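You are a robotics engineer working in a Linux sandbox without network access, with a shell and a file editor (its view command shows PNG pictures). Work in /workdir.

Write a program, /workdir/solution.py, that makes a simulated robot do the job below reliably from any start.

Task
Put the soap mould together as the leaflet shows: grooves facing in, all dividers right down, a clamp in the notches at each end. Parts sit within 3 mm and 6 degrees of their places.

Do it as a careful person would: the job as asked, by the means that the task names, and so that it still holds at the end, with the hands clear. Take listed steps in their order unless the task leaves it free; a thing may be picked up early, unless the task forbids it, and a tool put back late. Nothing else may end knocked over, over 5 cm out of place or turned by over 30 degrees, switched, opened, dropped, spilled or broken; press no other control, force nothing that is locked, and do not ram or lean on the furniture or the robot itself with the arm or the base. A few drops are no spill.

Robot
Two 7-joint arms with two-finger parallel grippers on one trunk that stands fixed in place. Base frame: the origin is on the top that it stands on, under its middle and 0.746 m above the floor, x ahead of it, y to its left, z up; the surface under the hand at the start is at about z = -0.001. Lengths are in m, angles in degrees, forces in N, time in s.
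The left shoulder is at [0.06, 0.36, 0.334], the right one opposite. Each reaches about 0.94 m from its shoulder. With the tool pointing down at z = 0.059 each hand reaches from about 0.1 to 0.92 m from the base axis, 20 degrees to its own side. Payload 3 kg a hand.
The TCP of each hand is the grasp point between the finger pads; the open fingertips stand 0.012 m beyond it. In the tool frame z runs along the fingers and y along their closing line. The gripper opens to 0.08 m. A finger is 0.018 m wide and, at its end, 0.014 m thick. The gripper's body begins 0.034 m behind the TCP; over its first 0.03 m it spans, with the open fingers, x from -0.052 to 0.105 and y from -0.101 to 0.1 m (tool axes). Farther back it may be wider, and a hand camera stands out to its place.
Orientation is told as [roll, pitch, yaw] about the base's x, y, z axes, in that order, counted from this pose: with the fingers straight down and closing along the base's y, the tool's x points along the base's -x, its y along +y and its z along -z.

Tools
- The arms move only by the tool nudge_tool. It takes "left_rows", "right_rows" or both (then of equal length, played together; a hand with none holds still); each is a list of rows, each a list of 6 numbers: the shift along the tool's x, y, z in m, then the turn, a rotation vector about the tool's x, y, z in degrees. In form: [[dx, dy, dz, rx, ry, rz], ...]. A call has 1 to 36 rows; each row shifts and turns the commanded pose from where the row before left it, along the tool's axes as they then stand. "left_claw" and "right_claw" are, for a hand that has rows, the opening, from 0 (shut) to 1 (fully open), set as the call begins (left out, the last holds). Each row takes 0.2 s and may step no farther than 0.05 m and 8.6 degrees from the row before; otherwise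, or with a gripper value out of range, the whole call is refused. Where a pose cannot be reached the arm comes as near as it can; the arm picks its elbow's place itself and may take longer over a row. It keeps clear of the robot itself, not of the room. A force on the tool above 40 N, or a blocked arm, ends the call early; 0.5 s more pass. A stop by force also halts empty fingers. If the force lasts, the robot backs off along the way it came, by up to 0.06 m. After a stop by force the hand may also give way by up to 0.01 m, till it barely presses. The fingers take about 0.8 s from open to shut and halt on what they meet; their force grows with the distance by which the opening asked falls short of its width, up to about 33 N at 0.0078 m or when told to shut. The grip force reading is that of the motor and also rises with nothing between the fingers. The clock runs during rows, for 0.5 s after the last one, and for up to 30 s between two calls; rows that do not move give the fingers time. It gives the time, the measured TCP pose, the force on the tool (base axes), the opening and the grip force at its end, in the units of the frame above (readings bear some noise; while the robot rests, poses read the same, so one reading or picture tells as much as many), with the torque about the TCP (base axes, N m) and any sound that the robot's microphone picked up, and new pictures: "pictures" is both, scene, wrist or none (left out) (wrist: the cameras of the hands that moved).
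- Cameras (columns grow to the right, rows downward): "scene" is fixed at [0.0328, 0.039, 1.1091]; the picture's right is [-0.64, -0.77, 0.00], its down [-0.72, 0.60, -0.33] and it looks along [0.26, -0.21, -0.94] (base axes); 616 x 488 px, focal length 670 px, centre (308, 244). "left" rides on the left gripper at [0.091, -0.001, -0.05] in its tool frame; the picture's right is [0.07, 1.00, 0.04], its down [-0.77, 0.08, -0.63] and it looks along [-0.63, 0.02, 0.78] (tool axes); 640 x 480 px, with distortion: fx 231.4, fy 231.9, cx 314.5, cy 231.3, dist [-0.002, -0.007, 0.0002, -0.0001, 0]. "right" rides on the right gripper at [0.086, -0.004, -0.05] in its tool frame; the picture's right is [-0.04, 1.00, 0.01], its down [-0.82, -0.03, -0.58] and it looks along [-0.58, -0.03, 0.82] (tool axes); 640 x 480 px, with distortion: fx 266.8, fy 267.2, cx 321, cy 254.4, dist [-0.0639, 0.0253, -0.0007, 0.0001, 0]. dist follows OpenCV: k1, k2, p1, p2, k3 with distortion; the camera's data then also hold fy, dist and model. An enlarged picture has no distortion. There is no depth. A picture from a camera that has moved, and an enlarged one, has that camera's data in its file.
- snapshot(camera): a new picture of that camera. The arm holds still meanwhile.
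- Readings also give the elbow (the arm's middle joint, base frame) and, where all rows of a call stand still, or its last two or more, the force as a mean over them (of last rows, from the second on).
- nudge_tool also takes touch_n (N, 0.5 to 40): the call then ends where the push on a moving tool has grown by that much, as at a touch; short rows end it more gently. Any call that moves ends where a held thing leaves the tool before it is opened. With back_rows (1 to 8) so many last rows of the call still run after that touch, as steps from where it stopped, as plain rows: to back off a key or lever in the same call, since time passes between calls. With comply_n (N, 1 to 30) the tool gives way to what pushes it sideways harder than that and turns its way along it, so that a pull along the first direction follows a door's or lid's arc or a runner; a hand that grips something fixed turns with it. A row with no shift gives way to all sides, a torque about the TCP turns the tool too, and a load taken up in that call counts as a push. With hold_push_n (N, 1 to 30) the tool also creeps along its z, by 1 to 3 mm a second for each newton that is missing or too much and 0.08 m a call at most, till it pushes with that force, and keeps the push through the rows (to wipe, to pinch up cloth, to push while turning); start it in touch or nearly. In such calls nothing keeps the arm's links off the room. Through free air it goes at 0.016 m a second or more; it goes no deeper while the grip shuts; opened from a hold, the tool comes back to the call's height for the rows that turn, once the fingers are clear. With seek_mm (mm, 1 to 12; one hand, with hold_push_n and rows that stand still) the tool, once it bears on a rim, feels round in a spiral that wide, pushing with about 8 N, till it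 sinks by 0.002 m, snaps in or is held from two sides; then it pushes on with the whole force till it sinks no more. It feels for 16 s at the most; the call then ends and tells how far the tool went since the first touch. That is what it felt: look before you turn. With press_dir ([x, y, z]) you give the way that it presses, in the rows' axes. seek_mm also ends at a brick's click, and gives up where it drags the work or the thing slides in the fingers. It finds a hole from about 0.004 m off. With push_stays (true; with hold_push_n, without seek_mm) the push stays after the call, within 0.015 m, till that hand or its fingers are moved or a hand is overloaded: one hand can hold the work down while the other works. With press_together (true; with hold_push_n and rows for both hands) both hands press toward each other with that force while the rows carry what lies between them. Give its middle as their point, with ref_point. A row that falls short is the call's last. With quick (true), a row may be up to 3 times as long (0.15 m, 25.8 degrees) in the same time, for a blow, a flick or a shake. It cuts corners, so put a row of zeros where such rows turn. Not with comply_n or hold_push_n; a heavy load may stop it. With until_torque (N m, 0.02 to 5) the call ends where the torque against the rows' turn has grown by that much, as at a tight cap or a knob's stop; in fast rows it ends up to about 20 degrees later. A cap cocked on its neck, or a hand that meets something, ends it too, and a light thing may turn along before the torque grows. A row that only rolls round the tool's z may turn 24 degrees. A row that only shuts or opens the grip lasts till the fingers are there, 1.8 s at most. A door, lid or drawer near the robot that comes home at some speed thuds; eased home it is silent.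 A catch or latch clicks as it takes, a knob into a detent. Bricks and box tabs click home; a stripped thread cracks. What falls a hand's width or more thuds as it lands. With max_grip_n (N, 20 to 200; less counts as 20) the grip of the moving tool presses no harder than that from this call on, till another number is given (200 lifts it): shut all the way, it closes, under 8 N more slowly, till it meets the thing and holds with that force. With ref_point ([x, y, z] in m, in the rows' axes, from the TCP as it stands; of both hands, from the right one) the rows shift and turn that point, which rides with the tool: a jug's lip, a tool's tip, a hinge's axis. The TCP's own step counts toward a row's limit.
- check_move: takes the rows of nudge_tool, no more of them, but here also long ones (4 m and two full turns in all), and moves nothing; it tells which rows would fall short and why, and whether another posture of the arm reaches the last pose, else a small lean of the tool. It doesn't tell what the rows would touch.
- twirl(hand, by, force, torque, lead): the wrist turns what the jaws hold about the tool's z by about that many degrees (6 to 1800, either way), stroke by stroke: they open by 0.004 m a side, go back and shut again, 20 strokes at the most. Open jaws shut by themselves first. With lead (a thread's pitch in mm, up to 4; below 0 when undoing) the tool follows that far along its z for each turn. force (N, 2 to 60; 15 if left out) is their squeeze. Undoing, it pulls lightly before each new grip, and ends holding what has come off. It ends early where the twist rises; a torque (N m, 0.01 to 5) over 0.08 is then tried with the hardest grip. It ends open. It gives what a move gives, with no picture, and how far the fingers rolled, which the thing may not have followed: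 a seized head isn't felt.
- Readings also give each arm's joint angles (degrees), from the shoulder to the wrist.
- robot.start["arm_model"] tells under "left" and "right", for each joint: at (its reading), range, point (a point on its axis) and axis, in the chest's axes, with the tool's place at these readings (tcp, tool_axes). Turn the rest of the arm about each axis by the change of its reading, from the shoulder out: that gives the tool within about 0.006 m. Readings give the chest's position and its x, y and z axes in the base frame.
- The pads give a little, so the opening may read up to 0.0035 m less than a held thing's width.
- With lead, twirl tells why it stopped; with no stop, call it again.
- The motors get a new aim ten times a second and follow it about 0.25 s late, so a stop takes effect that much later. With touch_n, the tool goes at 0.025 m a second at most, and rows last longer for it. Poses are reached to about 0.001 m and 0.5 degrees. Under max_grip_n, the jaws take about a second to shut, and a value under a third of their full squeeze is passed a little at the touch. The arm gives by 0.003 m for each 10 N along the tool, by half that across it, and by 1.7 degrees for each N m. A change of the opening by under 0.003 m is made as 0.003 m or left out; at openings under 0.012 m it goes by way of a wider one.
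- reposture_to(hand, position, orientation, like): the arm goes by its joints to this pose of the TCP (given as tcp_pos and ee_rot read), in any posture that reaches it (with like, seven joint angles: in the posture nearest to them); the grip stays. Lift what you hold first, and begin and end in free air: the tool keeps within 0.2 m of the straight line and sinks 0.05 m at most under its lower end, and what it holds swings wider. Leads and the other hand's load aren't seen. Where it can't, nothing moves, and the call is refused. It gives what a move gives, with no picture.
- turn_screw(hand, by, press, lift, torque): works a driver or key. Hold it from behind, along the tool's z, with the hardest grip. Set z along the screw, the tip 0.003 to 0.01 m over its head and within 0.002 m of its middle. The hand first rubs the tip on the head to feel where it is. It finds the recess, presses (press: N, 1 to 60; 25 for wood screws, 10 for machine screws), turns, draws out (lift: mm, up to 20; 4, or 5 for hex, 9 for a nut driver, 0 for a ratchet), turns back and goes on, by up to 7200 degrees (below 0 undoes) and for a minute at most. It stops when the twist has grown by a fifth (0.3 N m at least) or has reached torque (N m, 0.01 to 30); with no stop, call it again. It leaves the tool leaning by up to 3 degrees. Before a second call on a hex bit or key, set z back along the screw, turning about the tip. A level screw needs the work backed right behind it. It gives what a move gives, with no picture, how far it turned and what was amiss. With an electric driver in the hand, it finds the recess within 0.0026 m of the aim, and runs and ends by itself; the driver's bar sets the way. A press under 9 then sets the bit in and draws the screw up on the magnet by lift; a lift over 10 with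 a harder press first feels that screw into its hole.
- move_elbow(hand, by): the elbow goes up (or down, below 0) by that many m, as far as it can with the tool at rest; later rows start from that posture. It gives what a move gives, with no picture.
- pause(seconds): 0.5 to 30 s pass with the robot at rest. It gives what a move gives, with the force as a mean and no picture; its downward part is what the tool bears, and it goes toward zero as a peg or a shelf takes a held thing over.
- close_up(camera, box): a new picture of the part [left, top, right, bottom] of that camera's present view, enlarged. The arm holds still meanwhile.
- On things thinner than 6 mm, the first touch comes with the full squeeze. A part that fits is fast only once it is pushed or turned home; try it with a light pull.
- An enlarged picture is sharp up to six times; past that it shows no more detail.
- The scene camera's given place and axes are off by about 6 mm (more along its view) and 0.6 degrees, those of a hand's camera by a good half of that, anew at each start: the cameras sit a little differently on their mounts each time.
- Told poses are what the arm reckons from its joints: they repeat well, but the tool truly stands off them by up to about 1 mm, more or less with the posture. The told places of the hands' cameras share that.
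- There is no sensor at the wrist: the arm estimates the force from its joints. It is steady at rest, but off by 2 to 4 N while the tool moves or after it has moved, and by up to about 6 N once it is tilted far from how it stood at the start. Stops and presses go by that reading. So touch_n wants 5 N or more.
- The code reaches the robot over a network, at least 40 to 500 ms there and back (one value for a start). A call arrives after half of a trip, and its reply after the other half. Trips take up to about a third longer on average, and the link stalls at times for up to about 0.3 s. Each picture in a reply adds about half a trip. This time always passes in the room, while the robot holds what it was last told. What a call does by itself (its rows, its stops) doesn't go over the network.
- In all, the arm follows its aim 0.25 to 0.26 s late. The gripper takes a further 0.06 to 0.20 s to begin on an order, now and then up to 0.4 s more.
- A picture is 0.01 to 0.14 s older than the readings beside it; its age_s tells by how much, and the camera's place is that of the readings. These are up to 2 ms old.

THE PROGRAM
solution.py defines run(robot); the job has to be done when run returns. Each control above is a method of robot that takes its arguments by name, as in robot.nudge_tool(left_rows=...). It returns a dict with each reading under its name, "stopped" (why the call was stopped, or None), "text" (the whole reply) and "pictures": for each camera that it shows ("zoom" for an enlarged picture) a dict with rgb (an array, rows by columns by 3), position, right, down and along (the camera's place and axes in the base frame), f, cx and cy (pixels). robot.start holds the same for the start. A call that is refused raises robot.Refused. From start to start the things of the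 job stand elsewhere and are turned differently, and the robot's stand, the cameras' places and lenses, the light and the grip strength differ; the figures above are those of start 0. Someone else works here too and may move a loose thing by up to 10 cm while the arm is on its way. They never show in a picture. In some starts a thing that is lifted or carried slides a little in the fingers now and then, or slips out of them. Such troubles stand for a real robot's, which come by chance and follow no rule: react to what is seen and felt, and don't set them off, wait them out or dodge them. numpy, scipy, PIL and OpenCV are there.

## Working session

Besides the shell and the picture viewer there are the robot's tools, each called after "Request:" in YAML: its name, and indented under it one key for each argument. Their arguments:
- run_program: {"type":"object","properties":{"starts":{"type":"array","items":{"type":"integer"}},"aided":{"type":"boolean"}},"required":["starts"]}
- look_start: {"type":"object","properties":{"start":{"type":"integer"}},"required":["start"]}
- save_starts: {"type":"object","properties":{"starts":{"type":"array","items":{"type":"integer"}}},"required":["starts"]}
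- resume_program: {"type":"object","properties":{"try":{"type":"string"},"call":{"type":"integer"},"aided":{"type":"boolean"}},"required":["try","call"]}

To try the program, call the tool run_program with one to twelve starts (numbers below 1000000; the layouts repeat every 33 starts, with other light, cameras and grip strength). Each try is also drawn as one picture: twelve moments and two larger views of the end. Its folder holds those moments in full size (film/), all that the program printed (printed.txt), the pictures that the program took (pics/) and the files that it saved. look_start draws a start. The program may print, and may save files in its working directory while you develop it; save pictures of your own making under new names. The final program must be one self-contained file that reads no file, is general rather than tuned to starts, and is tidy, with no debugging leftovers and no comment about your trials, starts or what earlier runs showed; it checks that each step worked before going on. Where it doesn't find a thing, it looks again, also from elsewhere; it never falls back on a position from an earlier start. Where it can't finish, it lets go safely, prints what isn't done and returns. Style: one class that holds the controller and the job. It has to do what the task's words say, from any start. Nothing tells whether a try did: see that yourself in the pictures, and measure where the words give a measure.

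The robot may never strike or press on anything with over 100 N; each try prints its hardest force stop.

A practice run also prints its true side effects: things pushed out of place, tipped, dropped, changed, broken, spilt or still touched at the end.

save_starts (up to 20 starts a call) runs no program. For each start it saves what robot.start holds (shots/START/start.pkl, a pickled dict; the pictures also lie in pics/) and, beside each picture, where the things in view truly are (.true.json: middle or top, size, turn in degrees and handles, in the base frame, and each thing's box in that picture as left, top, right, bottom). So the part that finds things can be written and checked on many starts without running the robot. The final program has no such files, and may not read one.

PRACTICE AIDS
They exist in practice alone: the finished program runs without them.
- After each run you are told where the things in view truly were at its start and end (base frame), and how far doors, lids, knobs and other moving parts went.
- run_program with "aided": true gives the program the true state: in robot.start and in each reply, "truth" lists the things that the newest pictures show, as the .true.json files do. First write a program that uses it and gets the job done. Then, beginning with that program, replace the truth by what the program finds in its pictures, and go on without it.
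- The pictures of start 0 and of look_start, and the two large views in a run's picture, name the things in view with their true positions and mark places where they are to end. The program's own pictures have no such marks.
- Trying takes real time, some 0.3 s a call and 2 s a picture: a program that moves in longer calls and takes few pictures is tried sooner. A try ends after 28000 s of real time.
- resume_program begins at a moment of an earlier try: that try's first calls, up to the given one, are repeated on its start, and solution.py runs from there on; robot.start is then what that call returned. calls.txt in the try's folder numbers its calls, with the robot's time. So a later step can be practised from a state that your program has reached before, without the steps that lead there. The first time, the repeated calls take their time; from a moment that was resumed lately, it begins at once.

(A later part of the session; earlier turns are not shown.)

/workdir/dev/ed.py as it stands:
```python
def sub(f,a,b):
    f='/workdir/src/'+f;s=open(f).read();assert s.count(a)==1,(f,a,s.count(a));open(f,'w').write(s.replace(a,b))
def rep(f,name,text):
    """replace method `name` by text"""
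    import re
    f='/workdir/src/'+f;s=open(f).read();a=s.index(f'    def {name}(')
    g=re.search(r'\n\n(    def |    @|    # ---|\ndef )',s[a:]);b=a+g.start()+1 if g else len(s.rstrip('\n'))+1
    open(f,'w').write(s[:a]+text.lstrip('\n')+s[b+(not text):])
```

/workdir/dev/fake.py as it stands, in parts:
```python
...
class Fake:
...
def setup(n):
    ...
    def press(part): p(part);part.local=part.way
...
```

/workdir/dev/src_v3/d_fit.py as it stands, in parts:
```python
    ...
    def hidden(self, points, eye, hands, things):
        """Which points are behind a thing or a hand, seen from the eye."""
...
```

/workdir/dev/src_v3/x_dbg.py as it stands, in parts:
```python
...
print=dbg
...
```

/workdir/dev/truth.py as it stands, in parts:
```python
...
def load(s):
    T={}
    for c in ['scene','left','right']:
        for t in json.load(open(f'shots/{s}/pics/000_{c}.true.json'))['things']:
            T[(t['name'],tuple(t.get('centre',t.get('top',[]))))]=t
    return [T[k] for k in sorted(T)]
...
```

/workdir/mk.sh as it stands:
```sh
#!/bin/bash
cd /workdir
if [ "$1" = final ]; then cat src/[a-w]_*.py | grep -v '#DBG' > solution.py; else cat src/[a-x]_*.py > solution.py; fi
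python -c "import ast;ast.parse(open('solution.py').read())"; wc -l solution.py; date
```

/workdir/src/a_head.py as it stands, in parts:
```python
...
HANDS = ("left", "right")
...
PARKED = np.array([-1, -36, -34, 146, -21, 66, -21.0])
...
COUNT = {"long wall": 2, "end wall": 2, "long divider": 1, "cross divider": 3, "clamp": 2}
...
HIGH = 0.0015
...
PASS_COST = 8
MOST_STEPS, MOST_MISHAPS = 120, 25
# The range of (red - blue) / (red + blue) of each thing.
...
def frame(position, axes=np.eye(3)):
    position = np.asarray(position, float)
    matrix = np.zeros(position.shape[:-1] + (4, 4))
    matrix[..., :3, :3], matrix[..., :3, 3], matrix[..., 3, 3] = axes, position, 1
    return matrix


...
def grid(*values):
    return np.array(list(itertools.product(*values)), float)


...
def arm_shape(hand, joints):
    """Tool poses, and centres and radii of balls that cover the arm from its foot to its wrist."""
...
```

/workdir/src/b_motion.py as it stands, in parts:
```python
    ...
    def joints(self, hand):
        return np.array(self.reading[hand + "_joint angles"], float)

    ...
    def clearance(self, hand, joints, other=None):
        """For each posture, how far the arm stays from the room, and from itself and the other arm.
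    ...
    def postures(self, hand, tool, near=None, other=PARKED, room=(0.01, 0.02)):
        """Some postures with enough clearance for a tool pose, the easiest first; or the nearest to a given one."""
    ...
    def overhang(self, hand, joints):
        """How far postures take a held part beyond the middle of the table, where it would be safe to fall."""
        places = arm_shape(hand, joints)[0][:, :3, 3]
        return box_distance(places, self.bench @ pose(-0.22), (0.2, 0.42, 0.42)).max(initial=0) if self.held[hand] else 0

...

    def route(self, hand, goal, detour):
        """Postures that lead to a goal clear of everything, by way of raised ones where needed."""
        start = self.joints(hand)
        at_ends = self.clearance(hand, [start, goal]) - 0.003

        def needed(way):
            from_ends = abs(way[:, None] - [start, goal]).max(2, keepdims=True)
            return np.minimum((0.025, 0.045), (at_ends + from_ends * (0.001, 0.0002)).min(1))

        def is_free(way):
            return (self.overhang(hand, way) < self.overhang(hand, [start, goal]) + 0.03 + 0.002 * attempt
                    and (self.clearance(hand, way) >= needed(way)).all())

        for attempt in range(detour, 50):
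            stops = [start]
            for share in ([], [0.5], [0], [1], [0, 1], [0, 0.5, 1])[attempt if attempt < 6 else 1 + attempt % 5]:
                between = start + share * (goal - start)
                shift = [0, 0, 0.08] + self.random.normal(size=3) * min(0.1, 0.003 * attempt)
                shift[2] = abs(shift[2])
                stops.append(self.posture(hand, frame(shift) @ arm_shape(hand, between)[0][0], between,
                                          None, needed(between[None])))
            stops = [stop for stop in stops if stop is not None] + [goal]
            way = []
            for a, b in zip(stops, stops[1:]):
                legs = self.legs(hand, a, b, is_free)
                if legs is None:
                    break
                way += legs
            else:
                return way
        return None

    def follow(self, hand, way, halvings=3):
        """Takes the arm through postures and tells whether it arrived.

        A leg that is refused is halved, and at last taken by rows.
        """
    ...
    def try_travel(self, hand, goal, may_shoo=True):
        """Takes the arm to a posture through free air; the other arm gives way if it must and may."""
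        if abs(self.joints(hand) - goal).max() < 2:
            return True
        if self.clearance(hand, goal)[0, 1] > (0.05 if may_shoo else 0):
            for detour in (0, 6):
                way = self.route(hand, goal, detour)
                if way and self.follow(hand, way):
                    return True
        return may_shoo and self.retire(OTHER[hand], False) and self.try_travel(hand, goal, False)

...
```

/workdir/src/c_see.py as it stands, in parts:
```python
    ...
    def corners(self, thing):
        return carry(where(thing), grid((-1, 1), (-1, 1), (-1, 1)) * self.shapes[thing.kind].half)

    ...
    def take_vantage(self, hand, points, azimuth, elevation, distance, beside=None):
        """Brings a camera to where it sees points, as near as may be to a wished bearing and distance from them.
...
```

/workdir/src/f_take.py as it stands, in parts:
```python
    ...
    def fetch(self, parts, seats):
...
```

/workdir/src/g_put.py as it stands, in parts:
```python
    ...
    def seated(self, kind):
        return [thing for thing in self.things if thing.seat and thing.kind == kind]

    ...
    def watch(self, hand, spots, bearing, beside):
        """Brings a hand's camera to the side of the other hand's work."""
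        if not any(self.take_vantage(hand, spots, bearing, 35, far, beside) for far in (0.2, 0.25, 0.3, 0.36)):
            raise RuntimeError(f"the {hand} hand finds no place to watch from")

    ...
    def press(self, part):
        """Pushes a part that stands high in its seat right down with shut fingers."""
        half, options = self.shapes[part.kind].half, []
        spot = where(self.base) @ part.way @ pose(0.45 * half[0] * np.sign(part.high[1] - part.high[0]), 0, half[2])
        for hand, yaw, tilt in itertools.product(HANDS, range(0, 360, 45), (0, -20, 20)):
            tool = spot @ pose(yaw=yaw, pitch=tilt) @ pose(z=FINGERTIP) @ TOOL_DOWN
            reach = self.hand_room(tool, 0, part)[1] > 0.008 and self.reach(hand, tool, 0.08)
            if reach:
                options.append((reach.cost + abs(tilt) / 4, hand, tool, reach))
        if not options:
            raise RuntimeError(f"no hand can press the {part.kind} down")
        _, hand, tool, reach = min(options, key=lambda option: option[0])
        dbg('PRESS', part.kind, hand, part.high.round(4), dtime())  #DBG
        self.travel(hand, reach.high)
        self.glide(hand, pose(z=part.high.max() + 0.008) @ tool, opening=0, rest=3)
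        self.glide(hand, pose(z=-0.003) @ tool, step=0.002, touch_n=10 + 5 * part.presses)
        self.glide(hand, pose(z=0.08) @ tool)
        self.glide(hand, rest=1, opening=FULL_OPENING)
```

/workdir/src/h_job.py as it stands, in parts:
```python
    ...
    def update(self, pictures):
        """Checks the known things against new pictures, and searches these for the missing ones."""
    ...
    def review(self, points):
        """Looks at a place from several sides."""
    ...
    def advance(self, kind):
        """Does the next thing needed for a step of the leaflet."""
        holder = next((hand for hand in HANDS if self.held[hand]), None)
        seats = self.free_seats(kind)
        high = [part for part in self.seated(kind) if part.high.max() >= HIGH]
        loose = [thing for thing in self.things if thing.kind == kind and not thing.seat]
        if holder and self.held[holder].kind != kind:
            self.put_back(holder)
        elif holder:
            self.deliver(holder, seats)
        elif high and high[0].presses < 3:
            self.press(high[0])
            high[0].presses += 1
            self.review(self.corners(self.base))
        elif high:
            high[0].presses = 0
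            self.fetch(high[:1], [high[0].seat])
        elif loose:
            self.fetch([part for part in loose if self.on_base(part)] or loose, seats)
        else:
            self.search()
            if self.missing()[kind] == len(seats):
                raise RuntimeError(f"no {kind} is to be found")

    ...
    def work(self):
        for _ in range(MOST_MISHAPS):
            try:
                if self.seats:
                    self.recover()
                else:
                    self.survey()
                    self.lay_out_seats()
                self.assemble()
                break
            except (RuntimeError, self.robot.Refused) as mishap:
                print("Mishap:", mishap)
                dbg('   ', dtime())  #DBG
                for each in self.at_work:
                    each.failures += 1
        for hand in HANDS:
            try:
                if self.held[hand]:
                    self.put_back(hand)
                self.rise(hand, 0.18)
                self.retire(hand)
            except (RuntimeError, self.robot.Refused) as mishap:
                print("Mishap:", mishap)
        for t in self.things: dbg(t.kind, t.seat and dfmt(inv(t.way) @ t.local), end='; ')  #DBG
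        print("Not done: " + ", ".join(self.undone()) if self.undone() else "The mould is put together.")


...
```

```bash
cd /workdir && cat src/c_see.py src/e_find.py; cat /tmp/t9.py; cat dev/fake.py
```

```text
    # ---------------------------------------------------------------- looking

    @staticmethod
    def camera_of(picture):
        axes = np.array([picture["right"], picture["down"], picture["along"]]).T
        return frame(picture["position"], Rotation.from_matrix(axes).as_matrix())

    def shoot(self, hand, boxes):
        """Enlarged pictures of parts of a hand camera's view."""
        shots = [self.robot.close_up(camera=hand, box=[int(x) for x in box])["pictures"]["zoom"] for box in boxes]
        self.note_tool(hand, self.camera_of(shots[-1]) @ inv(self.told_mount[hand]))
        hands = [(where(self.tool[each]), self.opening(each)) for each in HANDS]
        return [Record(rgb=np.ascontiguousarray(shot["rgb"]), focal=shot["f"], hand=hand, tool=self.tool[hand],
                       centre=np.array([shot["cx"], shot["cy"]]) - 0.5, hands=hands) for shot in shots]

    def sweep(self, hand, shift=0.0):
        """Pictures of the hand's half of the table, from above everything that stands on it."""
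        pictures = []
        for x, y in zip((0.3, 0.47, 0.36, 0.52, 0.28, 0.43, 0.25, 0.49), np.linspace(0.56, -0.07, 8) + shift):
            joints = self.posture(hand, pose(x, y * SIDE[hand], 0.33, pitch=150 * (x - 0.33)) @ TOOL_DOWN)
            if joints is not None and self.try_travel(hand, joints):
                pictures += self.shoot(hand, [(0, 0, 380, 285), (260, 0, 640, 285)])
        return pictures

    def corners(self, thing):
        return carry(where(thing), grid((-1, 1), (-1, 1), (-1, 1)) * self.shapes[thing.kind].half)

    def box_around(self, hand, points, pad):
        """The part of a hand camera's view that shows points and some room around them."""
        lens = self.lens[hand]
        local = carry(inv(where(self.tool[hand]) @ self.mount[hand].local), points)
        local = (local[:, None] + grid((-pad, pad), (-pad, pad), [0])).reshape(-1, 3)
        rays = (local / np.maximum(local[:, 2:], 0.01)).clip((-1.6, -1.2, 1), (1.6, 1.2, 1))
        matrix = np.array([[lens["f"], 0, lens["cx"]], [0, lens.get("fy", lens["f"]), lens["cy"]], [0, 0, 1]])
        pixels = cv2.projectPoints(rays, np.zeros(3), np.zeros(3), matrix, lens.get("dist"))[0][:, 0]
        size = np.array(lens["rgb"].shape[1::-1])
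        low, high = pixels.min(0).clip(0, size), pixels.max(0).clip(0, size)
        half = size / 2 * max(((high - low) / size).max(), 0.18)
        middle = ((low + high) / 2).clip(half, size - half)
        return np.r_[middle - half, middle + half]

    def take_vantage(self, hand, points, azimuth, elevation, distance, beside=None):
        """Brings a camera to where it sees points, as near as may be to a wished bearing and distance from them.

        With beside (postures of the other arm) that arm stays at work, and the opposite bearing is as good.
        """
        centre, views = points.mean(0), []
        mount = self.mount[hand].local
        working = [] if beside is None else [(where(self.tool[OTHER[hand]]), self.opening(OTHER[hand]))]
        blockers = [thing for thing in self.things if thing.kind == "leaflet"]
        for _ in range(700):
            around, up, back, swing, dip = self.random.normal(size=5) * (40, 12, 0.05, 15, 10)
            bearing = azimuth + around + 180 * self.random.integers(1 + len(working))
            height = np.clip(elevation + up, 20, 88)
            eye = centre + pose(pitch=-height, yaw=bearing)[:3, 0] * (distance + abs(back))
            tool = pose(pitch=height - 62 + dip, yaw=bearing + 180 + swing) @ TOOL_DOWN
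            tool[:3, 3] = eye - (tool @ mount)[:3, 3]
            views.append(((around / 35) ** 2 + (up / 12) ** 2 + abs(back) / 0.04 + (swing / 40) ** 2 + (dip / 25) ** 2, tool))
        views.sort(key=lambda view: view[0])
        other = self.resting(OTHER[hand]) if beside is None else beside
        for room in ((0.025, 0.04), (0.045, 0.09), (0.06, 0.13)):
            best = None
            for cost, tool in views:
                if best and cost > best[0]:
                    break
                local = carry(inv(tool @ mount), points)
                unseen = self.hidden(points, (tool @ mount)[:3, 3], working + [(tool, FULL_OPENING)], blockers)
                unseen = np.mean(unseen | (abs(local[:, :2]) > local[:, 2:] * (1, 0.75)).any(1))
                cost += 20 * unseen
                if unseen <= 0.5 and (best is None or cost < best[0]):
                    joints = self.posture(hand, tool, other=other, room=room)
                    if joints is not None:
                        best = cost, joints
            if best is None or self.try_travel(hand, best[1], beside is None):
                return best is not None
        return False

    # ---------------------------------------------------------------- finding things

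    @staticmethod
    def analyse(picture):
        """Adds a picture's line segments, its tint, and how much edge there is in each of eight directions."""
        if hasattr(picture, "segments"):
            return
        rgb = cv2.GaussianBlur(picture.rgb.astype(np.float32), (0, 0), 0.7)
        bright = rgb.mean(2)
        picture.tint = (rgb[..., 0] - rgb[..., 2]) / (rgb[..., 0] + rgb[..., 2] + 10)
        detector = cv2.createLineSegmentDetector(quant=1.5, sigma_scale=0.4)
        segments = []
        for channel in (90 * np.log(bright + 20) - 270, 160 * picture.tint + 110):
            found = detector.detect(channel.clip(0, 255).astype(np.uint8))[0]
            ends = np.zeros((0, 2, 2)) if found is None else found.reshape(-1, 2, 2)
            length = norm(ends[:, 1] - ends[:, 0], axis=1)
            segments.append(ends[np.argsort(-length)[:min(120, (length > 22).sum())]])
        picture.segments = np.vstack(segments)
        dy, dx = np.gradient(rgb, axis=(0, 1))
        doubled = ((dx + 1j * dy) ** 2).sum(2) / (bright + 25) ** 2
        strength = (abs(doubled) / (abs(doubled) + 0.08 ** 2)).astype(np.float32)
        angle = np.angle(doubled).astype(np.float32)
        layers = [cv2.dilate(strength * (3 * np.cos(angle - i * np.pi / 4) - 1.8).clip(0, 1), None) for i in range(8)]
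        picture.edginess = np.dstack([(255 * cv2.GaussianBlur(layer, (0, 0), 1)).astype(np.uint8) for layer in layers])

    def lines(self, pictures, tolerance):
        """Straight edges in space (pairs of end points) that pictures from three places or more agree on."""
        rays, eyes = [], []
        for picture in pictures:
            self.analyse(picture)
            camera, ends = self.camera(picture), (picture.segments - picture.centre) / picture.focal
            rays.append(np.dstack([ends, np.ones((len(ends), 2))]) @ camera[:3, :3].T)
            eyes.append(np.tile(camera[:3, 3], (len(ends), 1)))
        rays, eyes = unit(np.vstack(rays)), np.vstack(eyes)
        station = np.unique(eyes.round(3), axis=0, return_inverse=True)[1].ravel()
        planes, course = unit(np.cross(rays[:, 0], rays[:, 1])), unit(rays[:, 1] - rays[:, 0])
        levels, half = (eyes * planes).sum(1), (rays[:, 1] * course).sum(1)

        def votes(mates, backing):
            firsts = np.flatnonzero(np.diff(station[mates], prepend=-1))
            return np.maximum.reduceat(backing, firsts, axis=-1).sum(-1)

        proposals = []
        for i, (ray, eye) in enumerate(zip(rays, eyes)):
            depth = (levels - planes @ eye) / (ray @ planes.T + 1e-12)
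            height = eye[2] + depth * ray[:, 2:]
            mates = np.flatnonzero(((depth > 0.08) & (depth < 0.7) & (height > -0.02) & (height < 0.28)).all(0)
                                   & (abs(planes @ planes[i]) < 0.992))
            ends = eye + depth[:, mates, None] * ray[:, None]
            bearing = np.einsum("emk,mk->em", unit(ends - eyes[mates]), course[mates])
            low, high = bearing.min(0), bearing.max(0)
            shared = np.minimum(high, half[mates]) - np.maximum(low, -half[mates])
            shared /= np.maximum(high - low, 2 * half[mates])
            mates, ends, shared = mates[shared > 0.3], ends[:, shared > 0.3], shared[shared > 0.3]
            if len(mates) > 1:
                miss = abs(ends @ planes[mates].T - levels[mates]).max(0)
                backing = shared * np.maximum(0, 1 - (miss / tolerance) ** 2)
                best = votes(mates, backing).argmax()
                proposals.append((votes(mates, backing[best]), i, ends[:, best].copy(), mates, backing[best].copy()))
        lines, free = [], np.ones(len(rays), bool)
        for _, i, ends, mates, backing in sorted(proposals, key=lambda proposal: -proposal[0]):
            if free[i] and votes(mates, backing * free[mates]) > 1.2:
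                lines.append(ends)
                free[i] = free[mates[backing > 0.2]] = False
        return np.reshape(lines, (-1, 2, 3))

    def rate(self, kind, places, pictures, count):
        """A quick score from 0 to 1 for each of many poses of a thing, from its edges and its tint."""
        shape = self.shapes[kind]
        some = np.flatnonzero(shape.convex)
        some = some[np.linspace(0, len(some) - 1, min(count, len(some))).astype(int)]
        spots = np.r_[grid((-0.6, 0.6), [0], [0.4]), grid((-0.95, -0.25, 0.25, 0.95), [0], [0.9])] * shape.half
        middles, ends = shape.middle[some].astype(np.float32), (shape.middle + shape.arm)[some].astype(np.float32)
        sums = np.zeros((4, len(places)))
        for picture in pictures:
            chosen = np.flatnonzero(self.project(picture, places, middles[::8])[3].any(1))
            near = places[chosen]
            eye = np.einsum("nji,nj->ni", near[:, :3, :3], self.camera(picture)[:3, 3] - near[:, :3, 3])
            a, b = (eye @ face[some].T > (shape.middle * face).sum(1)[some] for face in (shape.face1, shape.face2))
            x, y, _, inside = self.project(picture, near, middles)
            end_x, end_y, _, _ = self.project(picture, near, ends)
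            layer = np.rint(np.arctan2(end_x - x, y - end_y) * 8 / np.pi).astype(int) & 7
            edginess = picture.edginess[np.rint(y * inside).astype(int), np.rint(x * inside).astype(int), layer]
            weight = inside * ((a != b) + 0.4 * (a & b))
            sums[:2, chosen] += (weight * edginess).sum(1) / 255, weight.sum(1)
            x, y, _, inside = self.project(picture, near, spots)
            tint = picture.tint[np.rint(y * inside).astype(int), np.rint(x * inside).astype(int)]
            sums[2:, chosen] += (inside & ((tint < TINT[kind][0]) | (tint > TINT[kind][1]))).sum(1), inside.sum(1)
        return sums[0] / (sums[1] + 0.3 * len(some)) * (1 - sums[2] / (sums[3] + 1))

    def guesses(self, kind, lines, pictures, upright):
        """Poses of a thing that lay one of its long edges along a line, the most likely first."""
        half = self.shapes[kind].half
        rolls = {"leaflet": (-30, 30), "long divider": range(-12, 13, 4), "cross divider": range(-12, 13, 4),
                 "clamp": (0, 90, 180, 270)}.get(kind, (0,)) if upright else range(0, 360, 6)
        around = np.array([pose(roll=roll) @ frame(edge * half) @ pose(yaw=yaw) for roll in rolls
                           for edge in grid([0], (-1, 1), (-1, 1)) for yaw in (0, 180)[:1 + ("wall" in kind)]])
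        places = [np.zeros((0, 4, 4))]
        for line in lines:
            length, course = norm(line[1] - line[0]), unit(line[1] - line[0])
            if min(0.5 * half[0], 0.05) < length < 2.2 * half[0] and abs(course[2]) < (0.12 if upright else 0.95):
                side = unit(np.cross([0, 0, 1], course))
                play = abs(half[0] - length / 2)
                slides = np.linspace(-play, play, int(play / 0.003) + 2)[:, None]
                along = frame(line.mean(0) + slides * course, np.c_[course, side, np.cross(course, side)])
                batch = (along[:, None] @ around).reshape(-1, 4, 4)
                foot = batch[:, 2, 3] - abs(batch[:, 2, :3]) @ half - self.table
                places.append(batch[(foot > -0.01) & (foot < (0.025 if upright else 0.1))])
        return self.rank(kind, np.vstack(places), pictures)

    def rank(self, kind, places, pictures):
        """The best rated of many poses, leaving out those that are close to a better one."""
        for count, keep, views in ((16, 2000, pictures[::1 + 2 * (len(places) > 30000)]), (150, 400, pictures)):
            score = np.concatenate([self.rate(kind, batch, views, count)
                                    for batch in np.array_split(places, len(places) // 10000 + 1)])
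            places = places[np.argsort(-score)[:keep]]
        tops = carry(places, grid([0], [0], (-1, 1)) * self.shapes[kind].half)
        same = norm(tops[:, None] - tops, axis=3).max(2) < 0.012
        return places[~np.tril(same, -1).any(1)]

    def overlap(self, thing, other):
        """The share of a thing that lies well inside another, taken as plain boxes."""
        spots = grid(np.linspace(-0.9, 0.9, 9), [0], (-0.55, 0, 0.55)) * self.shapes[thing.kind].half
        return np.mean(box_distance(carry(where(thing), spots), where(other), self.shapes[other.kind].half) < 0.001)

    def find(self, pictures, wanted, upright=True, tolerance=0.0015):
        """Adds the wanted things (kind: count) that the pictures show to the known ones."""
        lines = self.lines(pictures, tolerance)
        for thing in self.things:
            distance = box_distance(lines, where(thing), self.shapes[thing.kind].half)
            lines = lines[distance.max(1) > 0.002]
        found = []
        for kind, count in wanted.items():
            seats = [where(self.base) @ seat.ways[0] for seat in self.free_seats(kind)]
            for place in [*self.guesses(kind, lines, pictures, upright)[:count + 5], *seats] if count else ():
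                thing = link(place, kind=kind, slack=slack((4, 2, 2), (3, 1, 1)), seat=None, failures=0, presses=0)
                self.fit(pictures, [thing], cameras=False)
                thing.merit = min(thing.quality, 0.1 + self.rate(kind, thing.local[None], pictures, 150)[0])
                found.append(thing)
        wanted = dict(wanted)
        for thing in sorted(found, key=lambda thing: -thing.merit):
            if wanted[thing.kind] and thing.merit > 0.3 and all(self.overlap(thing, other) < 0.25 for other in self.things):
                turns = {"long wall": ((0, 180), (0, 180)), "end wall": ([0], (0, 180))}.get(thing.kind, ((0, 180), [0]))
                self.choose(pictures, [thing], [thing.local @ pose(roll=roll, yaw=yaw) for roll, yaw in grid(*turns)])
                dbg('found', thing.kind, round(thing.merit, 2), round(thing.quality, 2), thing.seen, dtruth(self, thing))  #DBG
                if thing.quality > 0.5 and thing.seen > 60:
                    self.things.append(thing)
                    wanted[thing.kind] -= 1

    def missing(self):
        return {kind: count - sum(thing.kind == kind for thing in self.things) for kind, count in COUNT.items()}

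    def find_large(self, kind, pictures, calibrate):
        """The base or the leaflet; each hand's pictures are searched alone, as the cameras may not agree yet."""
        guesses = []
        for hand in sorted({picture.hand for picture in pictures}):
            own = [picture for picture in pictures if picture.hand == hand]
            guesses.append(self.guesses(kind, self.lines(own, 0.003), own, True)[:3])
        mounts, scale, results = [self.mount[hand].local for hand in HANDS], self.scale, []

        def try_at(place):
            for hand, mount in zip(HANDS, mounts):
                self.mount[hand].local = mount
            self.set_scale(scale)
            thing = link(place, kind=kind, slack=slack(4, 1), seat=None)
            self.fit(pictures, [thing], calibrate, cameras=False)
            return thing

        for place in np.vstack(guesses):
            thing = try_at(place)
            results.append((thing.quality * self.rate(kind, thing.local[None], pictures, 150)[0], thing.local))
        thing = try_at(max(results, key=lambda result: result[0])[1]) if results else None
        dbg(kind, np.round([r[0] for r in results], 2), thing and (thing.quality, thing.seen, dtruth(self, thing)))  #DBG
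        return thing if thing and thing.quality > 0.35 else None

    def survey(self):
        """Finds everything on the table, and measures the parts' scale and how the cameras sit."""
        self.table = 0.26
        for hand in HANDS:
            self.glide(hand, pose(z=max(0.0, 0.38 - self.told(hand)[2, 3])) @ self.told(hand), opening=FULL_OPENING)
        pictures = []
        for shift in (0, 0.04, -0.04):
            self.table = 0.26
            for hand in HANDS:
                self.retire(OTHER[hand])
                pictures += self.sweep(hand, shift)
            self.table = -0.005
            self.base = self.find_large("base", pictures, True)
            leaflet = self.find_large("leaflet", pictures, False)
            if self.base and leaflet:
                break
        else:
            raise RuntimeError("the base or the leaflet is not to be seen")
        self.things = [self.base, leaflet]
        self.bench = pose(*leaflet.local[:2, 3], yaw=skew(heading(leaflet.local)))
        self.table = self.base.local[2, 3] - self.shapes["base"].half[2] - BOARD_THICKNESS
        self.find(pictures, self.missing())
        for hand in HANDS[::-1]:
            for azimuth, elevation in ((180, 45), (95, 45), (30, 75), (-100, 70)):
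                if self.take_vantage(hand, self.corners(self.base), azimuth * SIDE[hand], elevation, 0.27):
                    pictures += self.shoot(hand, [self.box_around(hand, self.corners(self.base), 0.02)])
        for _ in range(2):
            self.fit(pictures, [thing for thing in self.things if thing is not leaflet], calibrate=True)
        dbg('scale', self.scale, *[(untwist(inv(self.told_mount[h]) @ self.mount[h].local) * 1e3).round(1) for h in HANDS])  #DBG
        dsave(self, 'survey', pictures)  #DBG
        for upright in (True, False):
            if any(self.missing().values()):
                self.find(pictures, self.missing(), upright)
        self.note_racks()
        for thing in self.things: dbg('  ', thing.kind, round(thing.quality, 2), dtruth(self, thing))  #DBG

    def note_racks(self):
        """Notes how the racks run and where their pegs should be, going by the parts that stand in them."""
        racked = [thing for thing in self.things if thing.kind in RACKED and thing.local[2, 2] > 0.95]
        headings = np.array([heading(thing.local) for thing in racked])
        self.rack_heading = min(headings, key=lambda angle: abs(skew(headings - angle)).sum(), default=0)
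        for thing, end in itertools.product(racked, (-1, 1)):
            half = self.shapes[thing.kind].half
            self.snags.append((thing.local @ frame(half * (PEG_X * end, 0, -1)), (0.009, half[1] + 0.007, PEG_HEIGHT)))

import sys
N=sys.argv[1:];sys.argv=['x']
__name__='x'
exec(open('dev/fake.py').read())
class Stop(Exception): pass
for n in N:
    m,r=setup(int(n));tr=m.travel
    def travel(hand,goal,ms=True):
        s=m.joints(hand).copy()
        try: tr(hand,goal,ms)
        except RuntimeError:
            W=np.linspace(s,goal,12);print(n,hand,m.held[hand] and m.held[hand].kind,s.round(),m.joints(hand).round(),goal.round(),m.joints(OTHER[hand]).round())
            print((m.clearance(hand,W).T*1e3).round(),[round(m.overhang(hand,w)*1e3) for w in W],arm_shape(hand,W)[0][[0,-1],:3,3],m.bench[:2,3]);
            pickle.dump(({k:v for k,v in vars(m).items() if not callable(v) and k not in('robot','lens','shapes')},hand,s,goal),open(f'/tmp/way{n}.pkl','wb'));raise Stop
    m.travel=travel
    try: m.work()
    except Stop: pass
exec(open('dev/off.py').read())
DS.save=False
VERB='-v' in sys.argv
LOG=[]
def dbg(*a,**k):
    if VERB: print(*a,**k)
    if a and a[0] in('FETCH',): LOG.append(f'{a[1][0]}{a[1].split()[-1][0]}:{a[2][0]}{a[3]}')
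    if a and a[0] in('HANDOVER','PRESS'): LOG.append(a[0])
class Fake:
    class Refused(Exception): pass
    def __init__(s,n):
        s.start=pickle.load(open(f'shots/{n}/start.pkl','rb'));s.q={h:PARKED.copy() for h in HANDS};s.w={h:.08 for h in HANDS};s.m=None;s.minroom=[1,1]
    def rd(s):
        r={'stopped':None,'text':'','clock':0}
        for h in HANDS:
            T=arm_shape(h,s.q[h])[0][0]
            r.update({h+'_tcp_pos':T[:3,3],h+'_ee_rot':Rotation.from_matrix((T@TOOL_DOWN)[:3,:3]).as_euler('xyz',degrees=True),h+'_joint angles':s.q[h],h+'_gripper_width':s.w[h],h+'_grasp_force':0,h+'_ft_force':[0,0,0]})
        return r
    def nudge_tool(s,**k):
        for h in HANDS:
            if h+'_claw' in k: s.w[h]=k[h+'_claw']*.08 or s.next_w
            T=arm_shape(h,s.q[h])[0][0]
            for row in k.get(h+'_rows',[]):
                if not any(row): continue
                T=T@twist(np.r_[row[:3],np.radians(row[3:])]);J=adjust_arm(h,s.q[h],T)
                if not len(J) or abs(J-s.q[h]).max(1).min()>30: LOG.append('SHORT'*(LOG[-1] not in('SHORT','')));dbg('SHORT',h,s.q[h].round(),T[:3,3].round(3),len(J));break
                s.q[h]=J[norm(J-s.q[h],axis=1).argmin()]
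        return s.rd()
    def reposture_to(s,hand,position,orientation,like):
        s.q[hand]=np.array(like);return s.rd()
def setup(n):
    r=Fake(n);m=MouldAssembler(r);m.reading=r.rd();T=load(n);TT=truths(T)
    b=[t for t in T if t['name']=='soap mould base'][0];m.set_scale(b['size'][0]/.29)
    for h in HANDS: m.note_tool(h,m.told(h))
    def survey():
        m.things=[link(P,kind=k,seat=None,failures=0,presses=0) for k,P in TT]
        m.base=[t for t in m.things if t.kind=='base'][0];m.table=m.base.local[2,3]-m.shapes['base'].half[2]-BOARD_THICKNESS
        L=[t for t in m.things if t.kind=="leaflet"][0];m.bench=pose(*L.local[:2,3],yaw=skew(heading(L.local)));m.note_racks()
        for k in COUNT:
            while m.missing()[k]: m.things.append(link(pose(.4,.45,.04),kind=k,seat=None,failures=0,presses=0))
    def fit(pictures,things,**k):
        for t in things: t.quality=.8;t.seen=100;t.evidence=40
    g=m.grasp
    def grasp(hand,part,grip): r.next_w=grip.width;g(hand,part,grip);r.next_w=0
    p=m.press
    def press(part): p(part);part.local=part.way
    w=m.watch
    def watch(hand,spots,*a):
        w(hand,spots,*a);C=where(m.tool[hand])@m.mount[hand].local
        hid=m.hidden(spots,C[:3,3],[(where(m.tool[h]),m.opening(h)) for h in HANDS],[t for t in m.things if t.kind=='leaflet']).sum()
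        LOG.append(f'w{norm(C[:3,3]-spots.mean(0))*100:.0f}'+'!'*hid)
    m.survey=survey;m.fit=fit;m.shoot=lambda h,b:[0];m.grasp=grasp;m.press=press;m.watch=watch
    return m,r
COUNT0=dict(COUNT)
if __name__=='__main__':
  for n in [int(a) for a in sys.argv[1:] if a!='-v']:
    t=time.time();m,r=setup(n);LOG.clear();MOST_MISHAPS=2
    import io,contextlib
    o=io.StringIO()
    with contextlib.redirect_stdout(sys.stdout if VERB else o): m.work()
    print(n,f'{time.time()-t:.0f}s',' '.join(LOG).replace(' PRESS',''),o.getvalue().replace('The mould is put together.\n',''),flush=True)
```

```bash
cd /workdir && export OPENBLAS_NUM_THREADS=1 && (python /tmp/t9.py 26 28 > /tmp/o1.txt 2>&1 & python /tmp/t9.py 30 > /tmp/o2.txt 2>&1; wait); cat /tmp/o1.txt /tmp/o2.txt
```

```text
26 left None [   2.   89.  104.   85.  -66.  118. -117.] [   2.   89.  104.   85.  -66.  118. -117.] [  62.   -1.   -0.  148.   -0.   33. -153.] [ 55.  -7.   2. 156.   0.  31.  46.]
[[114. 125.  95.  70.  66.  57.  37.  15.  -4.  18.  42.  76.]
 [ 41. -31. -71. -69. -84. -89. -77. -61. -47. -64. -87. -96.]] [0, 0, 0, 0, 0, 0, 0, 0, 0, 0, 0, 0] [[ 0.38 -0.13  0.25]
 [ 0.27 -0.03  0.17]] [ 0.55 -0.1 ]
28 left None [  -2.   47.   63.  101.  -18.   88. -135.] [  -2.   47.   63.  101.  -18.   88. -135.] [  61.   21.    1.  122.   -1.   37. -113.] [ 59.  26.  -0. 113.  17.  70.  20.]
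[[ 64.  67.  69.  61.  47.  36.  30.  31.  36.  44.  57.  72.]
 [ 30.   8.  -7. -18. -23. -32. -45. -54. -59. -62. -59. -51.]] [0, 0, 0, 0, 0, 0, 0, 0, 0, 0, 0, 0] [[ 0.36 -0.08  0.19]
 [ 0.33 -0.15  0.14]] [0.52 0.04]
30 left None [ -24.   83.  103.  107.  -62.  108. -113.] [ -24.   83.  103.  107.  -62.  108. -113.] [  65.   16.   -1.  129.    1.   34. -111.] [ 61.  30.   2. 105. -14.  62. -26.]
[[ 59. 101.  83.  47.   6. -24. -15. -12.  -8. -15.  21.  67.]
 [ 32.   2. -14. -37. -43. -26. -27. -44. -57. -69. -71. -50.]] [0, 0, 0, 0, 0, 0, 0, 0, 0, 0, 0, 0] [[ 0.43 -0.02  0.26]
 [ 0.3  -0.12  0.13]] [0.52 0.08]
```

```bash
cd /workdir && export OPENBLAS_NUM_THREADS=1 && cat > /tmp/t10.py <<'E'
import sys
N=sys.argv[1:];sys.argv=['x']
__name__='x'
exec(open('dev/fake.py').read())
for n in N:
    m,r=setup(int(n));st,hand,s,goal=pickle.load(open(f'/tmp/way{n}.pkl','rb'));vars(m).update(st)
    for h in HANDS:
        W=np.linspace(m.joints(h),PARKED,16)
        print(n,h,(m.clearance(h,W).T*1e3).round(), m.route(h,PARKED,0) is not None)
        print(arm_shape(h,W)[0][::3,:3,3].round(2).tolist())
E
python /tmp/t10.py 26 28 30
```

```text
26 left [[114. 112.  80.  48.  31.  -1. -24. -29. -22.  38.  25.  31.  54.  83. 125. 176.]
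 [ 41.  12.  -8. -19. -24. -32.  -7.  21.  65. 121. 182. 185. 172. 159. 145. 131.]] False
[[0.38, -0.13, 0.25], [0.38, -0.07, 0.17], [0.46, 0.1, 0.14], [0.52, 0.31, 0.22], [0.46, 0.5, 0.31], [0.36, 0.6, 0.34]]
26 right [[ 70.  82.  97. 111. 126. 142. 148. 150. 157. 168. 185. 213. 249. 273. 272. 268.]
 [ 41.  -1. -41. -72. -67. -79. -58. -46. -10.  22.  61.  93. 127. 129. 130. 131.]] False
[[0.28, -0.03, 0.16], [0.38, -0.11, 0.21], [0.44, -0.22, 0.25], [0.46, -0.35, 0.29], [0.43, -0.49, 0.32], [0.36, -0.6, 0.34]]
28 left [[ 64.  23. -10. -20. -10. -28. -29. -21.  45.  52.  69.  93. 120. 154. 194. 236.]
 [ 30.  19.  23.  10.  16.  13.  10.  19.  43.  77. 114. 153. 161. 151. 141. 131.]] False
[[0.36, -0.08, 0.19], [0.45, 0.06, 0.17], [0.51, 0.23, 0.21], [0.51, 0.39, 0.28], [0.45, 0.52, 0.34], [0.36, 0.6, 0.34]]
28 right [[ 61.  71.  70.  55.  52.  65.  83.  96. 120. 135. 155. 182. 213. 247. 272. 268.]
 [ 30. -15. -41. -81. -60. -68. -50. -45.  -4.  49. 102. 152. 151. 145. 138. 131.]] False
[[0.28, 0.1, 0.13], [0.42, -0.02, 0.2], [0.5, -0.18, 0.26], [0.5, -0.35, 0.3], [0.45, -0.5, 0.33], [0.36, -0.6, 0.34]]
30 left [[ 59.  47.  27.   3. -19. -18. -24. -24. -31. -31.  37.  74.  99. 133. 172. 217.]
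 [ 32.  19.   1. -16. -25. -42. -40. -45. -18. -11.   5.  39.  82. 128. 141. 131.]] False
[[0.43, -0.02, 0.26], [0.4, 0.06, 0.13], [0.44, 0.23, 0.1], [0.47, 0.4, 0.19], [0.43, 0.53, 0.29], [0.36, 0.6, 0.34]]
30 right [[ 63.  37.  18.   7.  13.  21.  81.  88.  99. 119. 146. 179. 218. 261. 272. 268.]
 [ 32. -20. -43. -73. -75. -66. -29.  11.  62. 114. 166. 163. 156. 148. 139. 131.]] False
[[0.36, 0.14, 0.13], [0.49, -0.01, 0.21], [0.56, -0.19, 0.28], [0.54, -0.37, 0.32], [0.46, -0.51, 0.34], [0.36, -0.6, 0.34]]
```

```bash
cd /workdir && export OPENBLAS_NUM_THREADS=1 && cp -r src dev/src_v4 && cat dev/ed.py && cat > /tmp/e1.py <<'E'
exec(open('/workdir/dev/ed.py').read())
rep('b_motion','route','''    def route(self, hand, goal, detour):
        """Postures that lead to a goal clear of everything, by way of raised ones where needed."""
        start = self.joints(hand)
        at_ends = self.clearance(hand, [start, goal]) - 0.003
        stops, ways = [start, goal], {0: []}

        def needed(way):
            from_ends = abs(way[:, None] - [start, goal]).max(2, keepdims=True)
            return np.minimum((0.025, 0.045), (at_ends + from_ends * (0.001, 0.0002)).min(1))

        def is_free(way):
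            return (self.overhang(hand, way) < self.overhang(hand, [start, goal]) + 0.026 + 0.002 * len(stops)
                    and (self.clearance(hand, way) >= needed(way)).all())

        def join(a, b):
            legs = b not in ways and 1 not in ways and self.legs(hand, stops[a], stops[b], is_free)
            if legs:
                ways[b] = ways[a] + legs
                for c in range(len(stops)):
                    join(b, c)

        if not detour:
            join(0, 1)
        for attempt in itertools.takewhile(lambda _: 1 not in ways and len(stops) < 40, range(150)):
            spread = min(1, attempt / 30 + 0.3 * detour)
            share = (0.5, 0, 1, self.random.random())[attempt % 4]
            between = start + share * (goal - start) + self.random.normal(size=7) * 8 * spread
            shift = [0, 0, 0.08] + self.random.normal(size=3) * 0.08 * spread
            shift[2] = abs(shift[2])
            tool = frame(shift) @ arm_shape(hand, between)[0][0]
            for stop in self.postures(hand, tool, between, None, needed(between[None])):
                stops.append(stop)
                for a in list(ways):
                    join(a, len(stops) - 1)
        return ways.get(1)
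''')
sub('b_motion','for detour in (0, 6):','for detour in (False, True):')
E
python /tmp/e1.py; ./mk.sh; cat > /tmp/t10.py <<'E'
import sys
N=sys.argv[1:];sys.argv=['x']
__name__='x'
exec(open('dev/fake.py').read())
for n in N:
    m,r=setup(int(n));st,hand,s,goal=pickle.load(open(f'/tmp/way{n}.pkl','rb'));vars(m).update(st)
    for h in HANDS:
      for i in range(3):
        t=time.time();w=m.route(h,PARKED,0)
        print(n,h,round(time.time()-t,1), w and arm_shape(h,w)[0][:,:3,3].round(2).tolist())
E
python /tmp/t10.py 26 28 30
```

```text
def sub(f,a,b):
    f='/workdir/src/'+f;s=open(f).read();assert s.count(a)==1,(f,a,s.count(a));open(f,'w').write(s.replace(a,b))
def rep(f,name,text):
    """replace method `name` by text"""
    import re
    f='/workdir/src/'+f;s=open(f).read();a=s.index(f'    def {name}(')
    g=re.search(r'\n\n(    def |    @|    # ---|\ndef )',s[a:]);b=a+g.start()+1 if g else len(s.rstrip('\n'))+1
    open(f,'w').write(s[:a]+text.lstrip('\n')+s[b+(not text):])
1691 solution.py
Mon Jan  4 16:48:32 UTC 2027
26 left 0.8 None
26 left 0.7 None
26 left 0.8 None
26 right 0.4 None
26 right 0.4 None
26 right 0.4 None
28 left 0.5 None
28 left 0.5 None
28 left 0.5 None
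28 right 0.5 None
28 right 0.4 None
28 right 0.5 None
30 left 0.7 None
30 left 0.7 None
30 left 0.8 None
30 right 0.4 None
30 right 0.4 None
30 right 0.4 NoneTraceback (most recent call last):
  File "/tmp/e1.py", line 2, in <module>
    rep('b_motion','route','''    def route(self, hand, goal, detour):
    ~~~^^^^^^^^^^^^^^^^^^^^^^^^^^^^^^^^^^^^^^^^^^^^^^^^^^^^^^^^^^^^^^^
            """Postures that lead to a goal clear of everything, by way of raised ones where needed."""
            ^^^^^^^^^^^^^^^^^^^^^^^^^^^^^^^^^^^^^^^^^^^^^^^^^^^^^^^^^^^^^^^^^^^^^^^^^^^^^^^^^^^^^^^^^^^
    ...<32 lines>...
            return ways.get(1)
            ^^^^^^^^^^^^^^^^^^
    ''')
    ^^^^
  File "<string>", line 6, in rep
FileNotFoundError: [Errno 2] No such file or directory: '/workdir/src/b_motion'
```

```bash
cd /workdir && export OPENBLAS_NUM_THREADS=1 && sed -i "s/'b_motion'/'b_motion.py'/" /tmp/e1.py && python /tmp/e1.py; ./mk.sh; python /tmp/t10.py 26 28 30
```

```text
1695 solution.py
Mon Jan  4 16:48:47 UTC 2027
26 left 0.6 [[0.48, -0.13, 0.38], [0.55, 0.08, 0.43], [0.38, 0.54, 0.41], [0.36, 0.6, 0.34]]
26 left 1.4 [[0.53, -0.1, 0.35], [0.52, 0.09, 0.32], [0.4, 0.47, 0.42], [0.36, 0.6, 0.34]]
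26 left 0.3 [[0.45, -0.16, 0.38], [0.54, 0.1, 0.39], [0.34, 0.58, 0.5], [0.36, 0.6, 0.34]]
26 right 0.5 None
26 right 1.1 None
26 right 0.4 None
28 left 1.3 None
28 left 0.4 [[0.45, -0.13, 0.47], [0.52, 0.31, 0.33], [0.36, 0.6, 0.34]]
28 left 0.8 [[0.4, -0.07, 0.39], [0.53, 0.23, 0.42], [0.4, 0.56, 0.49], [0.36, 0.6, 0.34]]
28 right 0.9 None
28 right 0.7 None
28 right 0.7 None
30 left 1.9 [[0.47, 0.12, 0.58], [0.51, 0.22, 0.36], [0.35, 0.6, 0.42], [0.36, 0.6, 0.34]]
30 left 0.7 [[0.42, -0.01, 0.34], [0.43, 0.0, 0.29], [0.49, 0.06, 0.38], [0.36, 0.6, 0.34]]
30 left 2.5 [[0.52, 0.1, 0.48], [0.52, 0.15, 0.33], [0.49, 0.39, 0.49], [0.24, 0.6, 0.63], [0.36, 0.6, 0.34]]
30 right 0.8 None
30 right 0.8 None
30 right 0.9 None
```

```bash
cd /workdir && export OPENBLAS_NUM_THREADS=1 && (python dev/fake.py 16 18 26 28 4 > /tmp/o1.txt 2>&1 & python dev/fake.py 25 29 30 6 > /tmp/o2.txt 2>&1; wait); cat /tmp/o1.txt /tmp/o2.txt; python - <<'E'
import json,glob
for n in (16,18,25,29,4,6,0):
    T={}
    for f in glob.glob(f'shots/{n}/pics/*.true.json')+glob.glob(f'shots/{n}/*.true.json'):
        d=json.load(open(f)); d=d if isinstance(d,list) else d.get('things',d)
        for t in d: T[t['name']]=t
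    print(n,[(k,[round(x,2) for x in t.get('centre',[0])],round(t.get('yaw',0))) for k,t in T.items() if 'base' in k or 'leaf' in k], [k for k in T if not any(w in k for w in('wall','divider','clamp','base','leaf'))])
E
```

```text
16 34s lw:r5.9 w30 lw:r7.7 w26 ew:l2.3 w30 ew:l5.3 w29 ld:l1.0 w26 cd:l1.2 w29 cd:l1.5 w28 cd:l2.3 w27 cc:r4.8 w29 cc:r9.5 w28 
18 52s lw:r3.2 w29 lw:r4.4 w36!!! ew:l8.1 w30 ew:l10.1 w33 ld:r1.3 w30 cd:l6.6 w26 cd:l8.5 w31 cd:r9.4 w25 cc:r6.4 w26 cc:r9.6 w23 
26 33s lw:r0.0 w36 lw:r5.9 w25 ew:l0.9 w27 ew:l3.8 w30 ld:r1.7 w32 cd:r2.8 w30 cd:r2.9 w31 cd:r3.3 w29 cc:r1.7 w29 cc:r4.4 w30 
28 37s lw:l1.0 w29 lw:r6.2 w31 ew:l1.5 w33 ew:l4.0 w29 ld:r0.8 w28 cd:l1.3 w29 cd:l2.3 w30 cd:l3.2 w36!!! cc:l3.7 w27 cc:r11.0 w32 
4 38s lw:r1.2 w30 lw:r3.7 w28 ew:l4.1 w25 ew:l6.4 w33 ld:r0.0 w30 cd:l3.3 w26 cd:l5.0 w29 cd:r7.7 w24 cc:r8.9 w33 cc:r16.3 SHORT w25 SHORT       
25 31s lw:r4.1 w29 lw:r6.6 w30 ew:l1.7 w30 ew:l2.6 w31 ld:r1.2 w27 cd:l0.8 w29 cd:l0.8 w26 cd:l2.4 w28 cc:r1.7 w25 cc:r4.7 w29 
29 40s lw:r5.3 w27 lw:r9.1 w26 ew:l2.0 w32 ew:l4.9 w29 ld:r0.9 w28 cd:l0.8 w27 cd:l0.8 w32 cd:l1.2 w33 cc:l3.5 w26 cc:r9.6 w31 
30 33s lw:r7.7 w29 lw:r11.9 w28 ew:l1.3 w31 ew:l6.5 w26 ld:r2.7 w30 cd:l0.8 w29 cd:l0.8 w30 cd:l1.6 w29 cc:l3.1 w27 cc:r7.8 w27 
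6 45s lw:r9.3 w29 lw:l29.4 HANDOVER w30 ew:l0.0 w27 ew:r6.5 SHORT w25 ld:r4.8 w29 cd:l2.3 w25 cd:r5.1 w25 SHORT cd:l4.4 w27 cc:l6.5 w32 cc:l11.8 w27 
16 [('soap mould base', [0.29, -0.03, 0.01], -171), ('mould leaflet', [0.54, 0.02, 0.13], -82)] ['mould parts board', 'carboy pump']
18 [('soap mould base', [0.26, -0.07, 0.01], -91), ('mould leaflet', [0.51, -0.07, 0.13], -91)] ['carboy pump', 'mould parts board']
25 [('soap mould base', [0.32, -0.04, 0.01], -80), ('mould leaflet', [0.57, 0.03, 0.12], -79)] ['mould parts board', 'carboy pump']
29 [('soap mould base', [0.32, 0.05, 0.01], -85), ('mould leaflet', [0.56, 0.06, 0.12], -85)] ['carboy pump', 'lantern button', 'rechargeable lantern', 'mould parts board']
4 [('soap mould base', [0.28, -0.06, 0.01], -176), ('mould leaflet', [0.55, -0.05, 0.12], -91)] ['carboy pump', 'mould parts board']
6 [('soap mould base', [0.26, 0.11, 0.02], 171), ('mould leaflet', [0.53, 0.09, 0.13], -87)] ['lantern button', 'rechargeable lantern', 'carboy pump', 'mould parts board']
0 [('soap mould base', [0.3, -0.08, 0.02], 0), ('mould leaflet', [0.56, -0.1, 0.13], -93)] ['carboy pump', 'mould parts board']
```

```bash
cd /workdir && export OPENBLAS_NUM_THREADS=1 && cat > /tmp/e2.py <<'E'
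exec(open('/workdir/dev/ed.py').read())
sub('c_see.py','distance, beside=None):','distance, beside=None, blind=0.5):')
sub('c_see.py','''        With beside (postures of the other arm) that arm stays at work, and the opposite bearing is as good.
''','''        With beside (postures of the other arm) that arm stays at work, and the opposite bearing is as good.
        Blind is the share of the points that may be hidden.
''')
sub('c_see.py','if unseen <= 0.5 and','if unseen <= blind and')
sub('g_put.py','''        if not any(self.take_vantage(hand, spots, bearing, 35, far, beside) for far in (0.2, 0.25, 0.3, 0.36)):
''','''        if not any(self.take_vantage(hand, spots, bearing, 35, far, beside, blind)
                   for blind, far in grid((0.2, 0.5), (0.21, 0.26, 0.3, 0.35))):
''')
rep('h_job.py','undone','''    def proud(self, kind, presses):
        """The parts of a kind that stand high in their seats and have had fewer than so many presses."""
        return [part for part in self.seated(kind) if part.high.max() >= HIGH and part.presses < presses]

    def undone(self, presses=MOST_PRESSES):
        """The kinds of part, in the leaflet's order, that aren't all right down in their seats."""
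        return [kind for kind in COUNT if len(self.seated(kind)) < COUNT[kind] or self.proud(kind, presses)]
''')
sub('h_job.py','''        high = [part for part in self.seated(kind) if part.high.max() >= HIGH]
''','''        proud = self.proud(kind, MOST_PRESSES)
''')
sub('h_job.py','''        elif high and high[0].presses < 3:
            self.press(high[0])
            high[0].presses += 1
            self.review(self.corners(self.base))
        elif high:
            high[0].presses = 0
            self.fetch(high[:1], [high[0].seat])
''','''        elif proud:
            proud[0].presses += 1
            self.press(proud[0])
            self.review(self.corners(self.base))
''')
sub('g_put.py','touch_n=10 + 5 * part.presses','touch_n=5 + 5 * part.presses')
sub('h_job.py','''        print("Not done: " + ", ".join(self.undone()) if self.undone() else "The mould is put together.")''','''        left = self.undone(np.inf)
        print("Not done: " + ", ".join(left) if left else "The mould is put together.")''')
sub('a_head.py','MOST_STEPS, MOST_MISHAPS = 120, 25','MOST_STEPS, MOST_MISHAPS, MOST_PRESSES = 120, 25, 3')
E
python /tmp/e2.py; ./mk.sh;  (python dev/fake.py 18 > /tmp/o1.txt 2>&1 & python dev/fake.py 28 > /tmp/o2.txt 2>&1; wait); cat /tmp/o1.txt /tmp/o2.txt; cat dev/sum.py; df -h /workdir | tail -1; du -sh runs
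```

```text
1698 solution.py
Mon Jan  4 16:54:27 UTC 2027
18 50s lw:r3.2 w30 lw:r4.4 w38 ew:l8.1 w29 ew:l10.1 w30 ld:r1.3 w28 cd:l6.6 w23 cd:l8.5 w28 cd:r9.4 w27 cc:r6.4 w28 cc:r9.6 w22 
28 28s lw:l1.0 w30 lw:r6.2 w32 ew:l1.5 w29 ew:l4.0 w29 ld:r0.8 w31 cd:l1.3 w28 cd:l2.3 w33 cd:l3.2 w32 cc:l3.7 w25 cc:r11.0 w31 
import sys,glob,re
for d in sorted(glob.glob(f'/workdir/runs/{sys.argv[1]}*')):
    L=open(d+'/dbg.txt').read().split('\n');o=[]
    for l in L:
        if l.startswith('FETCH'): w=l.split(' clock')[0].split();o.append('|'+w[1][0]+w[-3][0]+':'+w[-2][0])
        elif l.startswith('IN'): o.append('i' if l.split()[1]=='0' else 'j')
        elif l.startswith('DOWN'): o.append('d')
        elif l.startswith('PRESS'): o.append(' PRESS ')
        elif l.startswith('HANDOVER'): o.append(' HAND ')
        elif l.startswith('!! REF'): o.append('R')
        elif l.startswith('!!'): o.append(' <'+l[3:110]+'> ')
        elif l.startswith(('Mishap','Not done','END')) or 'Error' in l: o.append(' ['+l+'] ')
        elif l.startswith('update'): o.append('U')
    print(d.split('/')[-1],''.join(o))
/dev/vda        252G  5.3G   76G   7% /
3.7G	runs
```

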